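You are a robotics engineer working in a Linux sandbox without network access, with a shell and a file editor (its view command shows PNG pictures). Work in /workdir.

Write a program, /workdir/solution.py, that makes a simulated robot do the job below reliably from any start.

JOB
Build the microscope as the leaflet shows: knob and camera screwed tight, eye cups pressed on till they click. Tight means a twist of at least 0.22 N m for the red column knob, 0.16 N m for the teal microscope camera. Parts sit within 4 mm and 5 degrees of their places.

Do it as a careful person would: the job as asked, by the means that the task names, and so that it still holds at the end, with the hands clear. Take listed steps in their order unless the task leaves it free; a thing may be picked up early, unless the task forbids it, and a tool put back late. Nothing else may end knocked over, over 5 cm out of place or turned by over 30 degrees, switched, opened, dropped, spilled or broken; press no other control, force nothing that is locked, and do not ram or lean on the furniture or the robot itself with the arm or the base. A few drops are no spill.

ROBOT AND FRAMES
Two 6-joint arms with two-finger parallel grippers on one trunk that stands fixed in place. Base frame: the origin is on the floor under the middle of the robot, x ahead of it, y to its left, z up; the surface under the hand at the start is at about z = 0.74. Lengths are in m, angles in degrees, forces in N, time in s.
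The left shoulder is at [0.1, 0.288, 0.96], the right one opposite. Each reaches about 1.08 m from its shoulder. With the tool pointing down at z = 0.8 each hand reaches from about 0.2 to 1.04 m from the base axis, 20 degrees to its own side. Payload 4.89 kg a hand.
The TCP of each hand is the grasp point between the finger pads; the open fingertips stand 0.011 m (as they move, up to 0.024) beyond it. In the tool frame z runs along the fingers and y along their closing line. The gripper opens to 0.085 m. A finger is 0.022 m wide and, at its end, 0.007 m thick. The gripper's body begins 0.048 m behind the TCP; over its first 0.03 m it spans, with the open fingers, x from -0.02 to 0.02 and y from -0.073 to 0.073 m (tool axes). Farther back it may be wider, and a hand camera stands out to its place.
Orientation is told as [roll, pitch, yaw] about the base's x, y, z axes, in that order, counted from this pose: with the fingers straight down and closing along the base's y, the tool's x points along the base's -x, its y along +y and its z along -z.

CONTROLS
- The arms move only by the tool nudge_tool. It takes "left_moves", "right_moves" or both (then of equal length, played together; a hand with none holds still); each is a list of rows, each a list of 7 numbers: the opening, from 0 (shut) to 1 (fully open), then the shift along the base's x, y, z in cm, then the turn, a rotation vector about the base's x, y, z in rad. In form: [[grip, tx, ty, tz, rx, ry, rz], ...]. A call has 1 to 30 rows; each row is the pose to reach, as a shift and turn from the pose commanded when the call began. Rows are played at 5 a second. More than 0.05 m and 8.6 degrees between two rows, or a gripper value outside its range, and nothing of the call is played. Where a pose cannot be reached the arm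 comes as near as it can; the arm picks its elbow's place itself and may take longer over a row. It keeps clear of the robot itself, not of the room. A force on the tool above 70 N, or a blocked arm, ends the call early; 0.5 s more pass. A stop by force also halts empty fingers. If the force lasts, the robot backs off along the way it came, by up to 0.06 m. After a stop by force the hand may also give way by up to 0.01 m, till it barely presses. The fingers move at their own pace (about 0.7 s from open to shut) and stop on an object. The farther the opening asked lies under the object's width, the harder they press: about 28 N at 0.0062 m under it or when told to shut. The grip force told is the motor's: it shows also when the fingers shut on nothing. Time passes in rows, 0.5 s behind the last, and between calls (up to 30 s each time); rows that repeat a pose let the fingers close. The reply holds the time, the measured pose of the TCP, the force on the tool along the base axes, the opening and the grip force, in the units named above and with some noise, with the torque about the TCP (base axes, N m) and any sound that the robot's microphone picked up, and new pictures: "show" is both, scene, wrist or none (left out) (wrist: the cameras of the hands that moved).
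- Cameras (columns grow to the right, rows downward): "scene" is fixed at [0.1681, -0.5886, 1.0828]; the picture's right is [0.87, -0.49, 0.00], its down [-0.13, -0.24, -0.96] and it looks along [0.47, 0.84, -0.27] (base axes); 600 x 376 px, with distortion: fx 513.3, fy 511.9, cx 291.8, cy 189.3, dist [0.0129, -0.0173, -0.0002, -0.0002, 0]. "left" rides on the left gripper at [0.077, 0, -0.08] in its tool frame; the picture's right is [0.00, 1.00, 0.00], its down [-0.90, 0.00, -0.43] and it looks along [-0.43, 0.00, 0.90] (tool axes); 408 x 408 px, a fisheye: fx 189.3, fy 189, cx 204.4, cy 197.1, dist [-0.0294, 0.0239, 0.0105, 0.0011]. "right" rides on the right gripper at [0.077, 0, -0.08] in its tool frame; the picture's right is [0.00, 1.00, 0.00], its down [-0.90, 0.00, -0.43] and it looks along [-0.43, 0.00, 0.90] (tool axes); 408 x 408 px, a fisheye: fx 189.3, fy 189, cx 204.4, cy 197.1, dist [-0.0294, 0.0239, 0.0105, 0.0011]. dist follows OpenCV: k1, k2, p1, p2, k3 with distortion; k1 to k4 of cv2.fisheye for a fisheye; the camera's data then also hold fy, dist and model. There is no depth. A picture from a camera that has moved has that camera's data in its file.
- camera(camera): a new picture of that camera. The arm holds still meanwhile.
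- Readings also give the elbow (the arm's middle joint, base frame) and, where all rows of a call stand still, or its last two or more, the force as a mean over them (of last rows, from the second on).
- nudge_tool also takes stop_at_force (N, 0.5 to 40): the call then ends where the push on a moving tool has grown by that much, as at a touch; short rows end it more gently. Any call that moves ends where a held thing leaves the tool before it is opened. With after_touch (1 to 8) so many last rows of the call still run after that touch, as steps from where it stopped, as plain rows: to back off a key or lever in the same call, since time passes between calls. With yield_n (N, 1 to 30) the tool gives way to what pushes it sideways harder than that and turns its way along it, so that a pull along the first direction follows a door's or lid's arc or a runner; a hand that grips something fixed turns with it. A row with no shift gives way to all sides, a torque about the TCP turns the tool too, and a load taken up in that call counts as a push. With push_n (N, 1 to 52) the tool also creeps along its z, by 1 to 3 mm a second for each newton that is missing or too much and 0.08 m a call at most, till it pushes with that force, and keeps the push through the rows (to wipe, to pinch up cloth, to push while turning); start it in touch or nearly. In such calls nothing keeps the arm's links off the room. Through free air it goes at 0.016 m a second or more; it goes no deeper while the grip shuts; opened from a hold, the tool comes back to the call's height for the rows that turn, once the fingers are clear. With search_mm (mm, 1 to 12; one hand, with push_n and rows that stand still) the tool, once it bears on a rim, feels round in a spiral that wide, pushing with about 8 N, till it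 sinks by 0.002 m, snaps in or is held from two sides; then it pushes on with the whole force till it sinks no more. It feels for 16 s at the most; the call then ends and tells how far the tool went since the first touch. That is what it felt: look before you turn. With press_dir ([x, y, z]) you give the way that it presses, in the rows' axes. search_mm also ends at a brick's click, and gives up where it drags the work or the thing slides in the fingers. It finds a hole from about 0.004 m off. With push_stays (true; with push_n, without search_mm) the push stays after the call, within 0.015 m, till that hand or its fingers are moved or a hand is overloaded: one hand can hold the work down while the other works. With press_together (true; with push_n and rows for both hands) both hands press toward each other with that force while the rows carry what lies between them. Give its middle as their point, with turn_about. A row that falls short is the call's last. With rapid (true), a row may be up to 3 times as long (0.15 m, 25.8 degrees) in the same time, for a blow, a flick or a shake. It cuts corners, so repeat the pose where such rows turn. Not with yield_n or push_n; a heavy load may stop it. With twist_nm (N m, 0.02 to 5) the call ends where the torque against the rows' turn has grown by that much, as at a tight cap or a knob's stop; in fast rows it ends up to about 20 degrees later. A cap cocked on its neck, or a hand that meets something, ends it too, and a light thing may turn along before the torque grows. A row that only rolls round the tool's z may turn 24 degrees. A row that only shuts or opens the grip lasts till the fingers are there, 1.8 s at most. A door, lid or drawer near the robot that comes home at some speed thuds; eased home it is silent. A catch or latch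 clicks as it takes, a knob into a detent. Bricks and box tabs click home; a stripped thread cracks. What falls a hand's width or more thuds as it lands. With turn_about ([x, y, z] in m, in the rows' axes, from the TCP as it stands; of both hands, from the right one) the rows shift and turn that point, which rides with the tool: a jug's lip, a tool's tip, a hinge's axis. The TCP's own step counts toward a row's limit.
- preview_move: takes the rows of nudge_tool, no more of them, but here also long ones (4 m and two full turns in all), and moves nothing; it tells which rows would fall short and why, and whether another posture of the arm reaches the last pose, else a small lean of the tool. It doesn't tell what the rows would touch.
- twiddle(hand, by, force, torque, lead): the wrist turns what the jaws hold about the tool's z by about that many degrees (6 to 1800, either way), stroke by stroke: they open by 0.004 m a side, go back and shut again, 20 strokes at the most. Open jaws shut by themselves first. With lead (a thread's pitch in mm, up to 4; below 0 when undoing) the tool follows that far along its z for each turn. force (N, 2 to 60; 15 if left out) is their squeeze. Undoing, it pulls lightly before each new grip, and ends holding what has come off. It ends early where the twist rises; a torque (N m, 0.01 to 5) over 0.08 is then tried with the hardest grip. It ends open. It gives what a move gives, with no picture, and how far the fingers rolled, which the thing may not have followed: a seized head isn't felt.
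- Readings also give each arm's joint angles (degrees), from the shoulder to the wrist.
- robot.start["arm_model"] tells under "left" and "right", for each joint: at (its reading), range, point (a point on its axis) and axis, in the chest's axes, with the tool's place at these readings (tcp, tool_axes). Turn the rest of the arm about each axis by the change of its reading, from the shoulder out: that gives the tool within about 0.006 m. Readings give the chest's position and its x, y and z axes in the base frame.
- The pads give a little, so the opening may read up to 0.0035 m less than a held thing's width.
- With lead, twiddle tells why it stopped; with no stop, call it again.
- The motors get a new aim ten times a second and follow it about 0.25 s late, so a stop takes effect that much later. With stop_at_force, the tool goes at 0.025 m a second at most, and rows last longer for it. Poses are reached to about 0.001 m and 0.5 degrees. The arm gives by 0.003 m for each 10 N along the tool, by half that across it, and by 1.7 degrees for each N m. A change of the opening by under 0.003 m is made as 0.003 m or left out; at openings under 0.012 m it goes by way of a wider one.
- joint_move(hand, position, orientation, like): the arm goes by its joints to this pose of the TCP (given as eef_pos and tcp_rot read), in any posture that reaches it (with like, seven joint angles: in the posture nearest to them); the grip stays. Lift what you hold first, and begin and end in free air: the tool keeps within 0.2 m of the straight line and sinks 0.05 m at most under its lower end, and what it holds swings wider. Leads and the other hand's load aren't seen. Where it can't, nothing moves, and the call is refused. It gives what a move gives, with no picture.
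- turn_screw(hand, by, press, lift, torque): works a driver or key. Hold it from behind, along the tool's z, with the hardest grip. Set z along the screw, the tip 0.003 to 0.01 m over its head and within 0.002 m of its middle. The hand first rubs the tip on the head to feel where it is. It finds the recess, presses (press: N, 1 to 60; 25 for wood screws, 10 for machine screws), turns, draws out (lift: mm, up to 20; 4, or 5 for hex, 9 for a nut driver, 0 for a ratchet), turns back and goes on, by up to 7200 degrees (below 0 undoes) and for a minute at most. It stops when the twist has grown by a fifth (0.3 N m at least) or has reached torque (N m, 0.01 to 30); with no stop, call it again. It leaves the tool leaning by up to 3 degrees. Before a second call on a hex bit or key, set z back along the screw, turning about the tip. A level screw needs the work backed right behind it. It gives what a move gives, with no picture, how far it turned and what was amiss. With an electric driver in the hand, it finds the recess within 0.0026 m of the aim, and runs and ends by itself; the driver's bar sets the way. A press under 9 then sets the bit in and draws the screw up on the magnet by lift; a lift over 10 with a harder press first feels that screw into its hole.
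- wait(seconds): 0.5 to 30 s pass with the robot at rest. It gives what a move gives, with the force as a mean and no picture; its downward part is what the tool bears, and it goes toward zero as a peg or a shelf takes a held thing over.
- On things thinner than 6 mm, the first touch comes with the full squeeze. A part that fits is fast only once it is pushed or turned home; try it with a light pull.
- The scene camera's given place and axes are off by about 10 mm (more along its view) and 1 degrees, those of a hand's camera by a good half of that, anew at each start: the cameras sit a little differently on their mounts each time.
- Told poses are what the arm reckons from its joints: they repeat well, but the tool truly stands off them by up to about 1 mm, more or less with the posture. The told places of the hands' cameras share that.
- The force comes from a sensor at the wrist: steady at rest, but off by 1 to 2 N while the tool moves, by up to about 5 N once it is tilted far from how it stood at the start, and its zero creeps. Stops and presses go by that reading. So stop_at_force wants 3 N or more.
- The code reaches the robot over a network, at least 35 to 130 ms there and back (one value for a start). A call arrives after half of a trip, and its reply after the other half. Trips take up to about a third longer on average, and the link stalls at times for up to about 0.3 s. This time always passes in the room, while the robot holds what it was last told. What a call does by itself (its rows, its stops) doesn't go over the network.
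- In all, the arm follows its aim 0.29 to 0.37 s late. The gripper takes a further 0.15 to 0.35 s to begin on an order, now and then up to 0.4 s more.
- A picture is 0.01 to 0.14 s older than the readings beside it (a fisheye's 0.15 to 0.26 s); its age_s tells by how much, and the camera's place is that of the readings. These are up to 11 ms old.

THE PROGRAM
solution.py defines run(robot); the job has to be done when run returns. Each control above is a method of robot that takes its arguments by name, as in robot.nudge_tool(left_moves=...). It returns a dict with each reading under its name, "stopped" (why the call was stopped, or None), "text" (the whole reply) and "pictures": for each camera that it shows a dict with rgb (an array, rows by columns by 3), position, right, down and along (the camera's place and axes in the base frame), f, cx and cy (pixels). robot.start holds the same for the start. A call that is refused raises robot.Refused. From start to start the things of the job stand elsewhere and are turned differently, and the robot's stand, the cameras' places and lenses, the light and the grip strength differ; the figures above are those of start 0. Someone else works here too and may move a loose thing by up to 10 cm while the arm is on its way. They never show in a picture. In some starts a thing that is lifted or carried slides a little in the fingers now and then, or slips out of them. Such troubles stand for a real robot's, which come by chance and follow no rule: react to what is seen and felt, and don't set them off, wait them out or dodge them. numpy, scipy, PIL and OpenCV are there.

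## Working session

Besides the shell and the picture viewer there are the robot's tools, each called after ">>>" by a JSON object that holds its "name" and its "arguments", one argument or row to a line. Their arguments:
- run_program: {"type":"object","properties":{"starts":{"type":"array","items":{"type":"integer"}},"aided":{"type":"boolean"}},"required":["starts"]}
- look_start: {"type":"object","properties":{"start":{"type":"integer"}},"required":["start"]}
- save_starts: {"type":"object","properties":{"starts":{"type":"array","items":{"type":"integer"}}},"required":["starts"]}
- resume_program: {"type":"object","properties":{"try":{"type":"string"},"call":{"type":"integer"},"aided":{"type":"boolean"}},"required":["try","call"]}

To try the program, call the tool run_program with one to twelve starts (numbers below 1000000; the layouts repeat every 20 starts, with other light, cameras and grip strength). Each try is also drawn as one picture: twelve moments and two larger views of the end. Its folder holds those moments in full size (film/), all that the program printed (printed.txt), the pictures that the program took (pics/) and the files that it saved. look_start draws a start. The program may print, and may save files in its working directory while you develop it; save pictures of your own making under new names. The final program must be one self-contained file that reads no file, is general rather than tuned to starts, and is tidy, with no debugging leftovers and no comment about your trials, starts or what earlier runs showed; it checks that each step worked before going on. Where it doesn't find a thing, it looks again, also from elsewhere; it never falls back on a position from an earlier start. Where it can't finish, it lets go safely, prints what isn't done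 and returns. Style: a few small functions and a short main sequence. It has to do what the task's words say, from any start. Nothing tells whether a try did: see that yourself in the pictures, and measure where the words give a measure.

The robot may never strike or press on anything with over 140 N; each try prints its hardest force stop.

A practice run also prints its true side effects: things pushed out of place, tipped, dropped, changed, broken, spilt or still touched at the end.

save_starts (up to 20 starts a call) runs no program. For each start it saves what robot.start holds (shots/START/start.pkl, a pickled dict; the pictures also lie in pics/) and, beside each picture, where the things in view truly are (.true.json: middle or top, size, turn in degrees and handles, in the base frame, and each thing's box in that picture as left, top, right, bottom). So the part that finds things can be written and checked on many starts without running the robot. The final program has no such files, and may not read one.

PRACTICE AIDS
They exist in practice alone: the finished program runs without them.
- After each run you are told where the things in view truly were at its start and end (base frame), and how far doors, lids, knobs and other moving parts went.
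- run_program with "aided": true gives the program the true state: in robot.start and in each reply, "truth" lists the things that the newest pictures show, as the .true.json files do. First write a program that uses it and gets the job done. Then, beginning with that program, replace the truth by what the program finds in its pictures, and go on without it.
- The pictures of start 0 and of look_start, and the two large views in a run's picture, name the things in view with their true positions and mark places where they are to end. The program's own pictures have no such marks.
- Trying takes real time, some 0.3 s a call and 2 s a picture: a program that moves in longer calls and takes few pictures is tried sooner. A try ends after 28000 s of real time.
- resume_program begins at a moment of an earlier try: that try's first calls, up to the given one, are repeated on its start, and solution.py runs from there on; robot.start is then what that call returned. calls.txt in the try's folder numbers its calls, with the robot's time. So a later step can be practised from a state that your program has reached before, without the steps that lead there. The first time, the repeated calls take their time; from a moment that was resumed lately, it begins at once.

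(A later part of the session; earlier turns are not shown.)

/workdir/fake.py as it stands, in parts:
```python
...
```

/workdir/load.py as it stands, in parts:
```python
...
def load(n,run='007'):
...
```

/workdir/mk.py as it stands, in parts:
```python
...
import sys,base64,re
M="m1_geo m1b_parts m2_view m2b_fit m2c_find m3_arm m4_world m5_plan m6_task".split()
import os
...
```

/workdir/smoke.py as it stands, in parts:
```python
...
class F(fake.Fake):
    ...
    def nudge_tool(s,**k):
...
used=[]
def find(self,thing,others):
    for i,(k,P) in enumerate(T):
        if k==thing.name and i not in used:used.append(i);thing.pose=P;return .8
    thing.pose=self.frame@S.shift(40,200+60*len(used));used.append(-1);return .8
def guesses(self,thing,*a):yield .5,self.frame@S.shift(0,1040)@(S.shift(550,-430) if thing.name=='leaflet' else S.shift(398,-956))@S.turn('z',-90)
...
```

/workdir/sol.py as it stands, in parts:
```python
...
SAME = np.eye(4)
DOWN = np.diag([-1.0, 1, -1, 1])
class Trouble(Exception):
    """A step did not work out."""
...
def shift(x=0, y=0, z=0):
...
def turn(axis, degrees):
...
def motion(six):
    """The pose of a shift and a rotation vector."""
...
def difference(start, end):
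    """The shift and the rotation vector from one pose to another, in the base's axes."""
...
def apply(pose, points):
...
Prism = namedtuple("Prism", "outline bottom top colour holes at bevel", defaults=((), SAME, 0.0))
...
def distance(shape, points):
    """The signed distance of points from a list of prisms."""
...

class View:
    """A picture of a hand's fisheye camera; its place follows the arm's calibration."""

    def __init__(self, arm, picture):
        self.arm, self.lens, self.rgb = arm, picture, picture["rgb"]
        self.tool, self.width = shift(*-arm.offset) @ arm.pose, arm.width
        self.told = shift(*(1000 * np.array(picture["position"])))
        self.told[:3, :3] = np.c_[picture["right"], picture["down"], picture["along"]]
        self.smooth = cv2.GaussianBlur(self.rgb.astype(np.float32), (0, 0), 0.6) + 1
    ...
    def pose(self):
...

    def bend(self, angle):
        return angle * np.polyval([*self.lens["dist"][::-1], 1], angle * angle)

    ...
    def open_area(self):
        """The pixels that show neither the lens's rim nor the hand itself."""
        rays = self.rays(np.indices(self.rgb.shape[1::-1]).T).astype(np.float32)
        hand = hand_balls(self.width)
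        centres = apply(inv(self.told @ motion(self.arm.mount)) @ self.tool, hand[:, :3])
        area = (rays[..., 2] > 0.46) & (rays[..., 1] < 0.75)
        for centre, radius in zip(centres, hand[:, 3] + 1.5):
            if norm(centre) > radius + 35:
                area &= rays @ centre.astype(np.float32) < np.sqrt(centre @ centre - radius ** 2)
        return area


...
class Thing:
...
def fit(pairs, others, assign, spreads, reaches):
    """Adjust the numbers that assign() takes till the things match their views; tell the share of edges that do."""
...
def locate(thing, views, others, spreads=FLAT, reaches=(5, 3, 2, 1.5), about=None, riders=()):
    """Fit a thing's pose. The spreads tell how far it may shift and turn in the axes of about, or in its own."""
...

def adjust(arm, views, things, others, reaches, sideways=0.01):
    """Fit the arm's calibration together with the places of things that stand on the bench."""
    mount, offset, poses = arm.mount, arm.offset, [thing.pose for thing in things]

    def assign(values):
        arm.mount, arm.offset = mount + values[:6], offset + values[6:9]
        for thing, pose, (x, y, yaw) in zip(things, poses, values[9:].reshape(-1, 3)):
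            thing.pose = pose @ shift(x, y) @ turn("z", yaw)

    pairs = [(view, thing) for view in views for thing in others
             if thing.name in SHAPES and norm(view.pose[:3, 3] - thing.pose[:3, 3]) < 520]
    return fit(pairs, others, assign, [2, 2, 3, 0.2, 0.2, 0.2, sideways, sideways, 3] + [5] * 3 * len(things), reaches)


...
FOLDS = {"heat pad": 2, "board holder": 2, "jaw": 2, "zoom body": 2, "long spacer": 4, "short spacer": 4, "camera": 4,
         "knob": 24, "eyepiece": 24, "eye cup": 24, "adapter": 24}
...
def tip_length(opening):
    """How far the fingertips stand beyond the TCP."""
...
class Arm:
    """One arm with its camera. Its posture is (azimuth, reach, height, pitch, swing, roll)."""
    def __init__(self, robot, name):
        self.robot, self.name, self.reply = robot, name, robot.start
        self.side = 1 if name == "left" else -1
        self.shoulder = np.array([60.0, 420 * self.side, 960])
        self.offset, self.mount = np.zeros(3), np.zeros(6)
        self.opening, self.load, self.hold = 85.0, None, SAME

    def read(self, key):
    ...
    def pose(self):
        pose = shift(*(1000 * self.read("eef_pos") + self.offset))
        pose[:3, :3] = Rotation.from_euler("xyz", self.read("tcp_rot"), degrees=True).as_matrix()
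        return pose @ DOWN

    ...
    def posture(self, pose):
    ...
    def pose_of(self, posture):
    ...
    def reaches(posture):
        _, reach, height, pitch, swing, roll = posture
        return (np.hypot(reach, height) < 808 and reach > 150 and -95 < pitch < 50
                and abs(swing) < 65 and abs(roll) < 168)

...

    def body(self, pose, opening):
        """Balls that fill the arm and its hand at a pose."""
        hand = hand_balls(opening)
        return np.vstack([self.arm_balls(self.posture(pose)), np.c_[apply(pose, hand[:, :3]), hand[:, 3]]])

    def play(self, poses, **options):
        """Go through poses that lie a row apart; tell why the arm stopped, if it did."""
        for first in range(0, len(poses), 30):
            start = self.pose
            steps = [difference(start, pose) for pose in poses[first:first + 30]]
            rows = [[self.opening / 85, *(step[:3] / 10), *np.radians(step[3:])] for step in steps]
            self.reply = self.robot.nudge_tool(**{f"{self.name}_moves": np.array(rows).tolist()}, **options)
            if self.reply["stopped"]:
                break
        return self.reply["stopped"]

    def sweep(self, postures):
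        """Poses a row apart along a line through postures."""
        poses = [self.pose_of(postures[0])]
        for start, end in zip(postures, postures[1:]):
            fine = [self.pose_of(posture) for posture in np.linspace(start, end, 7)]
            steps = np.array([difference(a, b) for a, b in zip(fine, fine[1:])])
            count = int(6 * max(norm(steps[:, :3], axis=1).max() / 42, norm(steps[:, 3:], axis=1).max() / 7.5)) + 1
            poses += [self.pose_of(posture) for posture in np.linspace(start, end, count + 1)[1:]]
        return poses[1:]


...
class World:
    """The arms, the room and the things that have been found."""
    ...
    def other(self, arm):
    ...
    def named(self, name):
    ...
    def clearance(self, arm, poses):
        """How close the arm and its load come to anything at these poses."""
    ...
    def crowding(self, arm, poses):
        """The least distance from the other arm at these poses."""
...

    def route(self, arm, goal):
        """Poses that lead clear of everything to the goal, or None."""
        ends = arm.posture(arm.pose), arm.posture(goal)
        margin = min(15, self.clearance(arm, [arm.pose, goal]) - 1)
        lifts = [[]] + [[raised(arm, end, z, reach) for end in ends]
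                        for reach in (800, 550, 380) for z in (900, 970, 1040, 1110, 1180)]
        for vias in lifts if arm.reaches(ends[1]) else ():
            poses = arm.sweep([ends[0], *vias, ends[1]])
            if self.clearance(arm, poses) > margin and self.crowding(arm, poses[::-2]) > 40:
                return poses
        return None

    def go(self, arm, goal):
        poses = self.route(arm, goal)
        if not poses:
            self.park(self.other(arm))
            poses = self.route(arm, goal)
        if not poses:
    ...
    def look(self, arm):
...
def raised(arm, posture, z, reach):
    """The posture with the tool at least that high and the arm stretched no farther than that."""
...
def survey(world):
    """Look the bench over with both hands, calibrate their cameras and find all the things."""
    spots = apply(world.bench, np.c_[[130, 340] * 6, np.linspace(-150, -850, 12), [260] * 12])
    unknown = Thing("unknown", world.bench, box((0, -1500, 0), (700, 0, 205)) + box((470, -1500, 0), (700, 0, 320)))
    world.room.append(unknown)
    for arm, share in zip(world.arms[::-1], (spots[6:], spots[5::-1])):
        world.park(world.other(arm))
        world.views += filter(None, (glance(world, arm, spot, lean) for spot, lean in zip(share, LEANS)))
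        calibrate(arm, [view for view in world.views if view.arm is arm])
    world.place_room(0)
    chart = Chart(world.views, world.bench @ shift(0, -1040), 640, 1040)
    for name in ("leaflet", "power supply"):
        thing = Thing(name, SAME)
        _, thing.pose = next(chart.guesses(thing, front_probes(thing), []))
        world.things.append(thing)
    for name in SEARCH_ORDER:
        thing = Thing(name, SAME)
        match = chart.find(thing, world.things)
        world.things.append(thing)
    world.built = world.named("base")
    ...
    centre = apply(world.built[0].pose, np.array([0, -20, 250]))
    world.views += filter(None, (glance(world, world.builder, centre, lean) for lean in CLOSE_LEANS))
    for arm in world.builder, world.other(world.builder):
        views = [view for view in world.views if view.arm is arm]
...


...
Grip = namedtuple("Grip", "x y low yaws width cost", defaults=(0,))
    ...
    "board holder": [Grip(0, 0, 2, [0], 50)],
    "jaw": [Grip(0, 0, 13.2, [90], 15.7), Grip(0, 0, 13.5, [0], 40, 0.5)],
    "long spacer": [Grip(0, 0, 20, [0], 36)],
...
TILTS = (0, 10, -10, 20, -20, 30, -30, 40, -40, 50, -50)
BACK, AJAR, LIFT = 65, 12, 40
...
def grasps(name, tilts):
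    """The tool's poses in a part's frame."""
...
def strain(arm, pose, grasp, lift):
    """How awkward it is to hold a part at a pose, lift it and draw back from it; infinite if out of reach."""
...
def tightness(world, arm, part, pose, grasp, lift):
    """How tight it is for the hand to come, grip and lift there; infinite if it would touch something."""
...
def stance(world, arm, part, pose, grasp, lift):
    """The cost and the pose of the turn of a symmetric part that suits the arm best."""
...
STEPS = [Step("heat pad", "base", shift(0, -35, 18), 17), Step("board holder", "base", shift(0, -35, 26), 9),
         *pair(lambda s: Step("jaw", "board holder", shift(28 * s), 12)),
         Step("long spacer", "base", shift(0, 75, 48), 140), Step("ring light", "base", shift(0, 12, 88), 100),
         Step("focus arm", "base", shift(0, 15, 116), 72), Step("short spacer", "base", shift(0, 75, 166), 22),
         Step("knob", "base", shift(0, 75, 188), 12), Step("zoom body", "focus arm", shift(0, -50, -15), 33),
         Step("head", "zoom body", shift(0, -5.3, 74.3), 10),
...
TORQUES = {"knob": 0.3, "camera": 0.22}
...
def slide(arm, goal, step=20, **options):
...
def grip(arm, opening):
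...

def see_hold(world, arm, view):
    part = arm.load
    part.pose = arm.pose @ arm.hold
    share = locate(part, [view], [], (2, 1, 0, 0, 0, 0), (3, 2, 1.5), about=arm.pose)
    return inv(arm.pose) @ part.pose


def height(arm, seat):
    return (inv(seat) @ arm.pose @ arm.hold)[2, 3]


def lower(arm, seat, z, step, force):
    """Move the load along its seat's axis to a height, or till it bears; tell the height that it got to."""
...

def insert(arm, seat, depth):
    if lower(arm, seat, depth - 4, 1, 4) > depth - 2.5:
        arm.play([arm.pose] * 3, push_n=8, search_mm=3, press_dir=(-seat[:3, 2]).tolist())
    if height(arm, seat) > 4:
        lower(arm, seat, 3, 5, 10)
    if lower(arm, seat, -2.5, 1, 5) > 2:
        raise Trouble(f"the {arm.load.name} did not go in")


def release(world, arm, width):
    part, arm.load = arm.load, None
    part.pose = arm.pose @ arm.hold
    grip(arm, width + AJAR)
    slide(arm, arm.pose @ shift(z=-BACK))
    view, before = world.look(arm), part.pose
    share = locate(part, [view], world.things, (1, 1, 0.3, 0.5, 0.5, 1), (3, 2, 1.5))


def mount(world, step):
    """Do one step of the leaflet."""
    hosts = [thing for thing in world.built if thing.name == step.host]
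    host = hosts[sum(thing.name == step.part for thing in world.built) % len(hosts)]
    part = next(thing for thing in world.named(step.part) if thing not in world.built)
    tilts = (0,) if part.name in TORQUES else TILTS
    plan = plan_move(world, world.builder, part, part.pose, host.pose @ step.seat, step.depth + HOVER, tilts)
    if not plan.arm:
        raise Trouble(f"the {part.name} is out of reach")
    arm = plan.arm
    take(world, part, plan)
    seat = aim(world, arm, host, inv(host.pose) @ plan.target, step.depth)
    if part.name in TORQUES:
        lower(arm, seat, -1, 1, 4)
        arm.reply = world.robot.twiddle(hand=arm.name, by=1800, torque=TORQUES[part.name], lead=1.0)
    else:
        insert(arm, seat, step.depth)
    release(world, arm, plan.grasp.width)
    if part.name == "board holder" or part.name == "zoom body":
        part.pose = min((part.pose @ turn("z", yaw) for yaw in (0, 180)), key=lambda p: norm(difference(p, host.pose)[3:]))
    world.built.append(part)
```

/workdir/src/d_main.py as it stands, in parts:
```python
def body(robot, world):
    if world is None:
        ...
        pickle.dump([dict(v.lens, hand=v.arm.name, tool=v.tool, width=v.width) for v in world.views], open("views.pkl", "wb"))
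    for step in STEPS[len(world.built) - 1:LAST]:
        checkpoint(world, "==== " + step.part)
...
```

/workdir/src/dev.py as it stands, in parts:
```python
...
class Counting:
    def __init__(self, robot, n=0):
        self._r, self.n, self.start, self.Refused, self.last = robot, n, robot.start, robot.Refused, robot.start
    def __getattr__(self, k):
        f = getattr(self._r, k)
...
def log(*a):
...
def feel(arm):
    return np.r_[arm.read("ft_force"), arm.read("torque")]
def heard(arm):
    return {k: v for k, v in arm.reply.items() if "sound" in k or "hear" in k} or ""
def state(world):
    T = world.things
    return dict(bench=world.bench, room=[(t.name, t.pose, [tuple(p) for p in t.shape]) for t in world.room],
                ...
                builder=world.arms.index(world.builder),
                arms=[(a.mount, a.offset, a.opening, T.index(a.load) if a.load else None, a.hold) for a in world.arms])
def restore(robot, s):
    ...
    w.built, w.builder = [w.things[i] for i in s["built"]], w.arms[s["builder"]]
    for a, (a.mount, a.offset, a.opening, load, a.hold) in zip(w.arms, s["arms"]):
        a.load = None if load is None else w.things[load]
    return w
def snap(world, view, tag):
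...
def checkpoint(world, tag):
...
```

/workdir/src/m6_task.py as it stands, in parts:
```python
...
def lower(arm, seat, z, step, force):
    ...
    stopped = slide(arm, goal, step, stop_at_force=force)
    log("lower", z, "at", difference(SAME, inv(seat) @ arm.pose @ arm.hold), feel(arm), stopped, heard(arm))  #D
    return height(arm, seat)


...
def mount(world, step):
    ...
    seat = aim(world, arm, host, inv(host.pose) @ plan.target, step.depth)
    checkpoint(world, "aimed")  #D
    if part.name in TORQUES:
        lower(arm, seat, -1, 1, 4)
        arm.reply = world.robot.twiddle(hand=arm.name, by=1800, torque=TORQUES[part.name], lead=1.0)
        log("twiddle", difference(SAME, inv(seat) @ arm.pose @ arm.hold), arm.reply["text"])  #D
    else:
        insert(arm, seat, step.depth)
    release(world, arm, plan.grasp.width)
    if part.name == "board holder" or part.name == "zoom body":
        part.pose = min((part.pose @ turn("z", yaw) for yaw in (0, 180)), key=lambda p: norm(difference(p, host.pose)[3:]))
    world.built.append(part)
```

```bash
cd /workdir && export OMP_NUM_THREADS=1 OPENBLAS_NUM_THREADS=1 && cat > st.py <<'EOF'
"""helpers: world from a snap or a state file"""
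import pickle,numpy as np,sys
import sol as S
from sol import *
from scipy.spatial.transform import Rotation as Rot
np.set_printoptions(precision=2,suppress=True,linewidth=170)
class R: start={}
def setpose(a,T,width=85):
    h=a.name;a.reply=dict(a.reply);a.reply.update({h+'_eef_pos':T[:3,3]/1000,h+'_tcp_rot':Rot.from_matrix((T@DOWN)[:3,:3]).as_euler('xyz',degrees=True),h+'_gripper_width':width/1000})
def restore(s):
    w=World.__new__(World);w.robot,w.arms,w.views,w.bench=R,[Arm(R,'left'),Arm(R,'right')],[],s['bench']
    w.room=[Thing(n,p,[Prism(*q) for q in sh]) for n,p,sh in s['room']]
    w.things=[Thing(n,p) for n,p in s['things']];w.built,w.builder=[w.things[i] for i in s['built']],w.arms[s['builder']]
    for a,t in zip(w.arms,s['arms']):
        a.mount,a.opening,load,a.hold=t[0],*t[-3:];a.load=None if load is None else w.things[load]
        setpose(a,a.pose_of([30*a.side,270,440,0,0,0]))
    return w
def snaps(run):return pickle.load(open(f'/workdir/runs/{run}/snaps.pkl','rb'))
def at(s):
    w=restore(s['state']);a=w.arms[s['hand']=='right'];setpose(a,s['tool'],s['width']);return w,a,View(a,s['picture'])
EOF
cat > t.py <<'EOF'
from st import *
s=snaps('010_start100')[-1];w,a,v=at(s);a.offset=np.zeros(3)
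part=a.load;host=w.named('board holder')[0];print(a.posture(a.pose),w.clearance(a,[a.pose]))
for yaw in(0,180):
    g=host.pose@shift(28,0,28)@turn('z',yaw)@inv(a.hold);print(a.posture(g),w.clearance(a,[g]),w.route(a,g) is not None)
    for z in (900,970,1040):
        P=a.sweep([a.posture(a.pose),*[raised(a,a.posture(e),z,800) for e in(a.pose,g)],a.posture(g)]);print(np.array([w.clearance(a,[p]) for p in P]),w.crowding(a,P))
EOF
python t.py
```

```text
[ 29.2  376.24  98.61  -0.17   0.15  14.8 ] 21.646210653794014
[ -6.89 499.58 112.9   -0.17   0.21   6.7 ] 15.209333730909485 False
[10.99 11.11 18.8  23.66 30.   30.   30.   30.   30.   30.   30.   30.   15.21] 411.2544723757625
[11.11 11.66 12.02 11.48 18.41 23.49 30.   30.   30.   30.   30.   30.   30.   30.   30.   30.   15.21] 406.0153409132042
[11.18 11.9  11.7  11.75 10.84 11.92 17.54 25.38 29.07 30.   30.   30.   30.   30.   30.   30.   30.   30.   30.   15.21] 402.784683396329
[  -6.78  500.61  113.55    0.2    -0.04 -173.41] 0.08297222737956034 False
[10.99 11.11 13.74 16.68 18.52 19.42 20.7  22.34 24.32 26.6  29.17 30.   30.   30.   30.   30.   30.   30.   30.   30.   30.   30.   30.   30.   30.   30.   30.   30.
 30.   30.   30.   30.   20.94  0.08] 411.63752679811785
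[11.11 11.66 12.02 11.48 14.39 17.64 18.13 19.03 20.36 22.1  24.21 26.68 29.46 30.   30.   30.   30.   30.   30.   30.   30.   30.   30.   30.   30.   30.   30.   30.
 30.   30.   30.   30.   30.   30.   30.   30.   21.2   0.08] 406.4411617817856
[11.18 11.9  11.7  11.75 10.84 11.92 13.06 14.68 16.75 19.22 22.07 25.12 25.47 26.24 27.43 29.02 30.   30.   30.   30.   30.   30.   30.   30.   30.   30.   30.   30.
 30.   30.   30.   30.   30.   30.   30.   30.   30.   30.   30.   26.01  0.08] 403.1598963847697
```

```bash
cd /workdir && export OMP_NUM_THREADS=1 OPENBLAS_NUM_THREADS=1 && cat > ed.py <<'EOF'
def sub(f,old,new,count=1):
    p=f'/workdir/src/{f}.py';s=open(p).read();assert old in s,(f,old);open(p,'w').write(s.replace(old,new) if count==0 else s.replace(old,new,count))
def between(f,a,b,new):
    p=f'/workdir/src/{f}.py';s=open(p).read();i=s.index(a);j=s.index(b,i+1) if b else len(s);open(p,'w').write(s[:i]+new+s[j:])
EOF
python - <<'EOF'
from ed import *
between('m2_view','class View:','    def bend(','''CAMERA = shift(77, 0, -80) @ turn("y", -25.45) @ turn("z", 90)


class View:
    """A picture of a hand's fisheye camera; its place follows the arm's calibration."""

    def __init__(self, arm, picture):
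        self.arm, self.tool, self.width, self.lens, self.rgb = arm, arm.pose, arm.width, picture, picture["rgb"]
        self.smooth = cv2.GaussianBlur(self.rgb.astype(np.float32), (0, 0), 0.6) + 1

    @property
    def pose(self):
        return self.tool @ CAMERA @ motion(self.arm.mount)

''')
sub('m2_view','apply(inv(self.told @ motion(self.arm.mount)) @ self.tool, hand[:, :3])','apply(inv(self.pose) @ self.tool, hand[:, :3])')
between('m2b_fit','def adjust(',None,'''def adjust(arm, views, things, others):
    """Fit how the camera sits on the hand, together with the places of things that stand on the bench."""
    mount, poses = arm.mount, [thing.pose for thing in things]

    def assign(values):
        arm.mount = mount + values[:6]
        for thing, pose, (x, y, yaw) in zip(things, poses, values[6:].reshape(-1, 3)):
            thing.pose = pose @ shift(x, y) @ turn("z", yaw)

    pairs = [(view, thing) for view in views for thing in others
             if view.arm is arm and norm(view.pose[:3, 3] - thing.pose[:3, 3]) < 520]
    return fit(pairs, others, assign, [2, 2, 3, 0.2, 0.2, 0.2] + [5] * 3 * len(things), (2.5, 1.5, 1.5))
''')
between('m4_world','    for arm in world.builder, world.other',None,'''    share = adjust(world.builder, world.views, world.things[2:], world.things[2:])
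    log("adjust", share, world.builder.mount)  #D
    adjust(world.other(world.builder), world.views, [], world.things[2:])
''')
sub('m3_arm','''        self.offset, self.mount = np.zeros(3), np.zeros(6)
        self.opening, self.load, self.hold = 85.0, None, SAME''','''        self.mount, self.opening, self.load, self.hold = np.zeros(6), 85.0, None, SAME''')
sub('m3_arm','pose = shift(*(1000 * self.read("eef_pos") + self.offset))','pose = shift(*1000 * self.read("eef_pos"))')
between('m3_arm','    def play(','    def sweep(','''    def send(self, steps, **options):
        """Play shifts and turns from the present pose; tell why the arm stopped, if it did."""
        rows = [[self.opening / 85, *(step[:3] / 10), *np.radians(step[3:])] for step in steps]
        self.reply = self.robot.nudge_tool(**{f"{self.name}_moves": np.array(rows).tolist()}, **options)
        return self.reply["stopped"]

    def play(self, poses, **options):
        """Go through poses that lie a row apart, till something stops the arm."""
        for first in range(0, len(poses), 30):
            if self.send([difference(self.pose, pose) for pose in poses[first:first + 30]], **options):
                break
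        return self.reply["stopped"]

''')
between('m4_world','    def route(','    def go(','''    def route(self, arm, goal):
        """Poses that lead clear of everything to the goal, or None."""
        ends = arm.posture(arm.pose), arm.posture(goal)
        margin = self.clearance(arm, [arm.pose, goal]) - 1
        best = min(4, margin), None
        lifts = [[]] + [[raised(arm, end, z, reach) for end in ends]
                        for reach in (800, 550, 380) for z in (900, 970, 1040, 1110, 1180)]
        for vias in lifts if arm.reaches(ends[1]) else ():
            poses = arm.sweep([ends[0], *vias, ends[1]])
            gap = self.clearance(arm, poses)
            if gap > best[0] and self.crowding(arm, poses[::-2]) > 40:
                best = gap + 1, poses
                if gap > min(15, margin):
                    break
        return best[1]

''')
between('m6_task','def see_hold(','def height(','''def see_hold(world, arm, view):
    part = arm.load
    part.pose = arm.pose @ arm.hold
    share = locate(part, [view], [], (3, 1, 3, 0.3, 4, 0.3), about=arm.pose)  #D
    log("hold free", share, difference(SAME, inv(arm.pose) @ part.pose @ inv(arm.hold)), arm.width, feel(arm))  #D
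    part.pose = arm.pose @ arm.hold  #D
    share = locate(part, [view], [], (2, 1, 0, 0, 0, 0), (3, 2, 1.5), about=arm.pose)
    log("hold flat", share, difference(SAME, inv(arm.pose) @ part.pose @ inv(arm.hold))); snap(world, view, "hold")  #D
    return inv(arm.pose) @ part.pose


''')
between('m6_task','def insert(','def release(','''def insert(arm, seat, depth):
    for _ in range(3):
        if depth > 24:
            lower(arm, seat, depth - 4, 1, 8)
        if lower(arm, seat, -3, 1 if depth < 24 else 3, 8) < 1.5:
            return
        arm.play([arm.pose] * 3, push_n=8, search_mm=3, press_dir=(-seat[:3, 2]).tolist())
        depth = height(arm, seat)
        log("search", difference(SAME, inv(seat) @ arm.pose @ arm.hold), feel(arm), heard(arm))  #D
    raise Trouble(f"the {arm.load.name} did not go in")


def roll(arm, degrees, step, **options):
    """Turn the hand about its own axis, clockwise as seen from behind it."""
    count = int(abs(degrees) / step) + 1
    return arm.send([np.r_[0, 0, 0, arm.pose[:3, 2] * angle] for angle in np.linspace(0, degrees, count + 1)[1:]], **options)


def screw(arm, seat, torque):
    lower(arm, seat, -1, 1, 4)
    for stroke in range(12):
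        stopped = roll(arm, min(arm.posture(arm.pose)[5] + 160, 330), 12, push_n=4, twist_nm=0.08)
        log("stroke", difference(SAME, inv(seat) @ arm.pose @ arm.hold), arm.posture(arm.pose)[5], feel(arm), heard(arm))  #D
        if stopped:
            for _ in range(12):
                if arm.posture(arm.pose)[5] < -165:
                    break
                roll(arm, 4, 2)
                log("step", height(arm, seat), arm.posture(arm.pose)[5], feel(arm), arm.width, heard(arm))  #D
                if arm.read("torque")[2] > torque:
                    return
        grip(arm, 64)
        roll(arm, -90 * ((165 - arm.posture(arm.pose)[5]) // 90), 22)
        grip(arm, 0)
        log("regrip", arm.posture(arm.pose)[5], arm.width, feel(arm))  #D


def press(world, arm, cup):
    grip(arm, 26)
    start = arm.pose
    goal = start @ shift(z=BACK - 12)
    for force in (8, 15, 25, 35):
        stopped = slide(arm, goal @ shift(z=8), 1 if force > 8 else 4, stop_at_force=force)
        log("press", force, (inv(cup) @ arm.pose)[:3, 3] - [0, 0, tip_length(26)], feel(arm), heard(arm))  #D
    slide(arm, start)
    snap(world, world.look(arm), "pressed")  #D


''')
between('m6_task','    checkpoint(world, "aimed")','    if part.name == "board holder"','''    checkpoint(world, "aimed")  #D
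    finish(world, step, host, seat, plan.grasp.width)


def finish(world, step, host, seat, width):
    arm = world.builder
    part = arm.load
    if part.name in TORQUES:
        screw(arm, seat, TORQUES[part.name])
        width = 52
    elif part.name == "eye cup":
        lower(arm, seat, -1, 1, 4)
    else:
        insert(arm, seat, step.depth)
    release(world, arm, width)
    if part.name == "eye cup":
        press(world, arm, seat)
''')
sub('m6_task','tilts = (0,) if part.name in TORQUES else TILTS','tilts = (0,) if part.name in (*TORQUES, "eye cup") else TILTS')
sub('m5_plan','Grip(0, 0, 13.2, [90], 15.7), Grip(0, 0, 13.5, [0], 40, 0.5)','Grip(0, 0, 14, [90], 16), Grip(0, 0, 14.5, [0], 40, 0.5)')
between('dev','def heard(','def state(','''def heard(arm):
    L = [l for l in arm.reply["text"].splitlines() if not l.startswith(("left_", "right_", "chest", "time", "left joints", "right joints"))]
    return " | ".join(l[:110] for l in L).replace("the force on the tool changed by as much as was asked; the commanded pose now ","F")
''')
sub('dev','(a.mount, a.offset, a.opening,','(a.mount, a.opening,')
sub('dev','''    for a, (a.mount, a.offset, a.opening, load, a.hold) in zip(w.arms, s["arms"]):
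''','''    for a, t in zip(w.arms, s["arms"]):
        a.mount, a.opening, load, a.hold = t[0], *t[-3:]
''')
sub('dev','''            self.last = r
''','''            if "time" in r: self.last = r
''')
sub('m6_task',', feel(arm), stopped, heard(arm))',', feel(arm), heard(arm))')
sub('d_main','''    for step in STEPS''','''    arm = world.builder
    if arm.load:
        step = STEPS[len(world.built) - 1]
        hosts = [thing for thing in world.built if thing.name == step.host]
        host = hosts[sum(thing.name == step.part for thing in world.built) % len(hosts)]
        seat = min((host.pose @ step.seat @ turn("z", a) for a in range(0, 360, 360 // FOLDS.get(step.part, 1))), key=lambda p: norm(difference(p, arm.pose @ arm.hold)[3:]))
        finish(world, step, host, seat, arm.width)
    for step in STEPS''')
EOF
sed -i 's/a.offset=np.zeros(3)//' t.py; python mk.py 17 && python smoke.py 0; tail -3 /tmp/smoke/log.txt; python mk.py 17 010_start111 185
```

```text
Traceback (most recent call last):
  File "/workdir/solution.py", line 1140, in dev_run
    body(_R, world)
    ~~~~^^^^^^^^^^^
  File "/workdir/solution.py", line 1162, in body
    mount(world, step)
    ~~~~~^^^^^^^^^^^^^
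  File "/workdir/solution.py", line 1058, in mount
    raise Trouble(f"the {part.name} is out of reach")
S.Trouble: the heat pad is out of reach

calls 34 cpu 5
    raise Trouble(f"the {part.name} is out of reach")
S.Trouble: the heat pad is out of reach
```

```bash
cd /workdir && export OMP_NUM_THREADS=1 OPENBLAS_NUM_THREADS=1 && python - <<'EOF'
s=open('smoke.py').read()
s=s.replace("used=[]","""used=[];fb=S.find_bench;C=[]
def find_bench(v):
    if not C:C.append(fb(v))
    return C[0]
S.find_bench=find_bench""").replace("S.shift(40,200+60*len(used))","S.shift(30,520+70*used.count(-1))")
open('smoke.py','w').write(s)
EOF
python mk.py 17 && python smoke.py 11; tail -3 /tmp/smoke/log.txt; python mk.py 17 010_start111 185
```

```text
^^^^^^^^^^^^^^^^^^^^^^^^^^^^^^^^^^^^^^^^^^^^^^
  File "/workdir/solution.py", line 1095, in call
    r = f(**a)
  File "/workdir/smoke.py", line 12, in nudge_tool
    r=super().nudge_tool(**k)
  File "/workdir/fake.py", line 12, in nudge_tool
    R=Rot.from_rotvec(np.vstack([np.zeros(3),rows[:,4:]]));assert np.degrees((R[1:]*R[:-1].inv()).magnitude()).max()<8.6
                                                                  ^^^^^^^^^^^^^^^^^^^^^^^^^^^^^^^^^^^^^^^^^^^^^^^^^^^^^^
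AssertionError

calls 176 cpu 7
                                                                  ^^^^^^^^^^^^^^^^^^^^^^^^^^^^^^^^^^^^^^^^^^^^^^^^^^^^^^
AssertionError
```

```bash
cd /workdir && export OMP_NUM_THREADS=1 OPENBLAS_NUM_THREADS=1 && sed -i 's/magnitude()).max()<8.6/magnitude()).max()<(24 if np.abs(rows[:,1:4]).max()==0 else 8.6)/' fake.py && python mk.py 17 && python smoke.py 11; tail -3 /tmp/smoke/log.txt; python mk.py 17 010_start111 185
```

```text
Traceback (most recent call last):
  File "/workdir/solution.py", line 1140, in dev_run
    body(_R, world)
    ~~~~^^^^^^^^^^^
  File "/workdir/solution.py", line 1162, in body
    mount(world, step)
    ~~~~~^^^^^^^^^^^^^
  File "/workdir/solution.py", line 1058, in mount
    raise Trouble(f"the {part.name} is out of reach")
S.Trouble: the eye cup is out of reach

calls 289 cpu 9
    raise Trouble(f"the {part.name} is out of reach")
S.Trouble: the eye cup is out of reach
```

```bash
cd /workdir && export OMP_NUM_THREADS=1 OPENBLAS_NUM_THREADS=1 && grep "====\|plan\|found eye" /tmp/smoke/log.txt | tail -9; cat > t.py <<'EOF'
from st import *
import glob
f=sorted(glob.glob('/tmp/smoke/state_*.pkl'),key=os.path.getmtime)[-1] if (os:=__import__('os')) else 0
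w=restore(pickle.load(open(f,'rb')));a=w.builder;print([t.name for t in w.built])
E=[t for t in w.built if t.name=='eyepiece']
for cup in w.named('eye cup'):
  for g in grasps('eye cup',(0,10,-10,20,-20)):
    print(stance(w,a,cup,cup.pose,g,40)[0],[stance(w,a,cup,e.pose@shift(z=39.5),g,25)[0] for e in E])
EOF
python t.py
```

```text
 226    0.0 CHECKPOINT ==== zoom body
 226    0.0 plan 0.56 [0.00 0.00 69.92 0.00 0.00 0.00] 56
 244    0.0 CHECKPOINT ==== head
 244    0.0 plan 0.25 [0.00 22.00 26.92 0.00 0.00 90.00] 56
 259    0.0 CHECKPOINT ==== eyepiece
 259    0.0 plan 0.00 [0.00 0.00 46.71 0.00 0.00 0.00] 30
 274    0.0 CHECKPOINT ==== eyepiece
 274    0.0 plan 1.00 [3.08 0.00 48.26 0.00 10.00 0.00] 30
 289    0.0 CHECKPOINT ==== eye cup
['base', 'heat pad', 'board holder', 'jaw', 'jaw', 'long spacer', 'ring light', 'focus arm', 'short spacer', 'knob', 'zoom body', 'head', 'eyepiece', 'eyepiece']
0.24808997144313577 [inf, inf]
0.1337852316001044 [np.float64(0.7190662571290516), np.float64(0.7199704475953821)]
0.5210011577274642 [np.float64(0.8765196039590404), np.float64(1.1128680095763985)]
0.10475765253678548 [np.float64(0.5591250749511536), np.float64(0.559224568304022)]
0.5056934711961406 [np.float64(0.7657396080135985), np.float64(0.7982897921155888)]
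0.10706772844614391 [inf, inf]
0.03794317397914246 [np.float64(0.7190662571290516), np.float64(0.7199704475953821)]
0.14883553166774413 [np.float64(0.8765196039590404), np.float64(1.1128680095763985)]
0.0577034170457629 [np.float64(0.5591250749511536), np.float64(0.559224568304022)]
0.31622625079899636 [np.float64(0.7657396080135985), np.float64(0.7982897921155888)]
```

```bash
cd /workdir && export OMP_NUM_THREADS=1 OPENBLAS_NUM_THREADS=1 && cat >> t.py <<'EOF'
g=next(grasps('eye cup',(0,)));P=E[0].pose@shift(z=39.5);print(difference(SAME,P))
for yaw in range(0,360,45):
    p=P@turn('z',yaw);B=a.body(p@g.tool,34)
    print(yaw,a.posture(p@g.tool),strain(a,p,g,25),tightness(w,a,cup,p,g,25),[(t.name,round((distance(t.shape,apply(inv(t.pose),B[:,:3]))-B[:,3]).min(),1)) for t in w.things if (distance(t.shape,apply(inv(t.pose),B[:,:3]))-B[:,3]).min()<5])
EOF
python t.py | tail -9
```

```text
[478.82 319.71 973.29  -4.44 -29.73  12.7 ]
0 [  7.92 182.41 195.37 -29.63  -4.94   6.39] inf 1.020898879755488 [('eyepiece', np.float64(4.3))]
45 [  7.92 182.41 195.37 -29.63  -4.94  51.39] inf 1.020898879755484 [('eyepiece', np.float64(4.3))]
90 [  7.92 182.41 195.37 -29.63  -4.94  96.39] inf 1.0208988797554777 [('eyepiece', np.float64(4.3))]
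135 [  7.92 182.41 195.37 -29.63  -4.94 141.39] inf 1.0208988797554777 [('eyepiece', np.float64(4.3))]
180 [   7.92  182.41  195.37  -29.63   -4.94 -173.61] inf 1.0208988797554663 [('eyepiece', np.float64(4.3))]
225 [   7.92  182.41  195.37  -29.63   -4.94 -128.61] inf 1.020898879755484 [('eyepiece', np.float64(4.3))]
270 [  7.92 182.41 195.37 -29.63  -4.94 -83.61] inf 1.0208988797554777 [('eyepiece', np.float64(4.3))]
315 [  7.92 182.41 195.37 -29.63  -4.94 -38.61] inf 1.0208988797554777 [('eyepiece', np.float64(4.3))]
```

```bash
cd /workdir && export OMP_NUM_THREADS=1 OPENBLAS_NUM_THREADS=1 && python - <<'EOF'
from ed import *
sub('m3_arm','reach > 150','reach > 110')
sub('d_main','''    if arm.load:
''','''    for reach in (150, 120, 90, 60) * PREVIEW:
        for h, pitch in ((200, -30), (300, -30), (100, -40), (100, 0)):
            d = [difference(arm.pose, p) for p in (arm.pose @ shift(z=-150), arm.pose_of([8, reach, h + 100, pitch, 0, 0]), arm.pose_of([8, reach, h, pitch, 0, 0]))]
            r = robot._r.preview_move(left_moves=[[0, *(s[:3] / 10), *np.radians(s[3:])] for s in d])
            log("preview", reach, h, pitch, r["text"][:200])
    if arm.load:
''')
sub('d_main','def body(','PREVIEW = 1\ndef body(')
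EOF
python mk.py 17 010_start111 185
```

```text
(no output)
```

>>> {"name": "resume_program", "arguments": {
  "try": "010_start111",
  "call": 185
}}

```text
start 111: the program ran to its end; ended at 1058 s after 351 calls; force stops 0; side effects: none; picture: runs/011_start111/film.png
truly, at the start (base frame, m): microscope base middle [0.557, 0.348, 0.84], turned -92.0 degrees; white heat pad middle [0.723, 0.191, 0.744], turned -87.0 degrees; blue board holder middle [0.442, 0.546, 0.746], turned 97.0 degrees; beige jaw middle [0.425, 0.719, 0.752], turned -43.0 degrees; beige jaw middle [0.389, 0.434, 0.752], turned -168.0 degrees; long spacer middle [0.476, 0.163, 0.76], turned -153.0 degrees; ring light middle [0.571, 0.668, 0.754], turned 88.0 degrees; focus arm middle [0.578, 0.559, 0.765], turned -100.0 degrees; short spacer middle [0.388, 0.137, 0.751], turned 3.0 degrees; zoom body middle [0.613, 0.181, 0.782], turned -89.0 degrees; binocular head middle [0.788, 0.004, 0.77], turned -35.0 degrees; eyepiece middle [0.641, 0.081, 0.764], turned -30.0 degrees; eyepiece middle [0.534, 0.18, 0.764], turned -173.0 degrees; camera adapter middle [0.417, -0.012, 0.761], turned -86.0 degrees; red column knob middle [0.524, 0.007, 0.748], turned -174.0 degrees; rubber eye cup middle [0.377, 0.23, 0.747], turned -116.0 degrees
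truly, at the end (base frame, m): microscope base middle [0.557, 0.348, 0.84], turned -92.0 degrees; white heat pad middle [0.522, 0.349, 0.762], turned 88.0 degrees; blue board holder middle [0.521, 0.349, 0.772], turned 88.0 degrees; beige jaw middle [0.522, 0.377, 0.778], turned -92.0 degrees; beige jaw middle [0.52, 0.321, 0.778], turned 87.0 degrees; long spacer middle [0.632, 0.345, 0.808], turned -93.0 degrees; ring light middle [0.569, 0.347, 0.841], turned -92.0 degrees; focus arm middle [0.572, 0.348, 0.88], turned -92.0 degrees; short spacer middle [0.632, 0.345, 0.917], turned -2.0 degrees; zoom body middle [0.522, 0.35, 0.882], turned 87.0 degrees; binocular head middle [0.515, 0.35, 0.944], turned -93.0 degrees; eyepiece middle [0.483, 0.321, 0.97], turned 2.0 degrees; eyepiece middle [0.486, 0.383, 0.97], turned -120.0 degrees; camera adapter middle [0.539, 0.35, 0.968], turned 43.0 degrees; red column knob middle [0.632, 0.345, 0.939], turned 120.0 degrees; rubber eye cup middle [0.376, 0.231, 0.747], turned -121.0 degrees
calls 520 cpu 18
```

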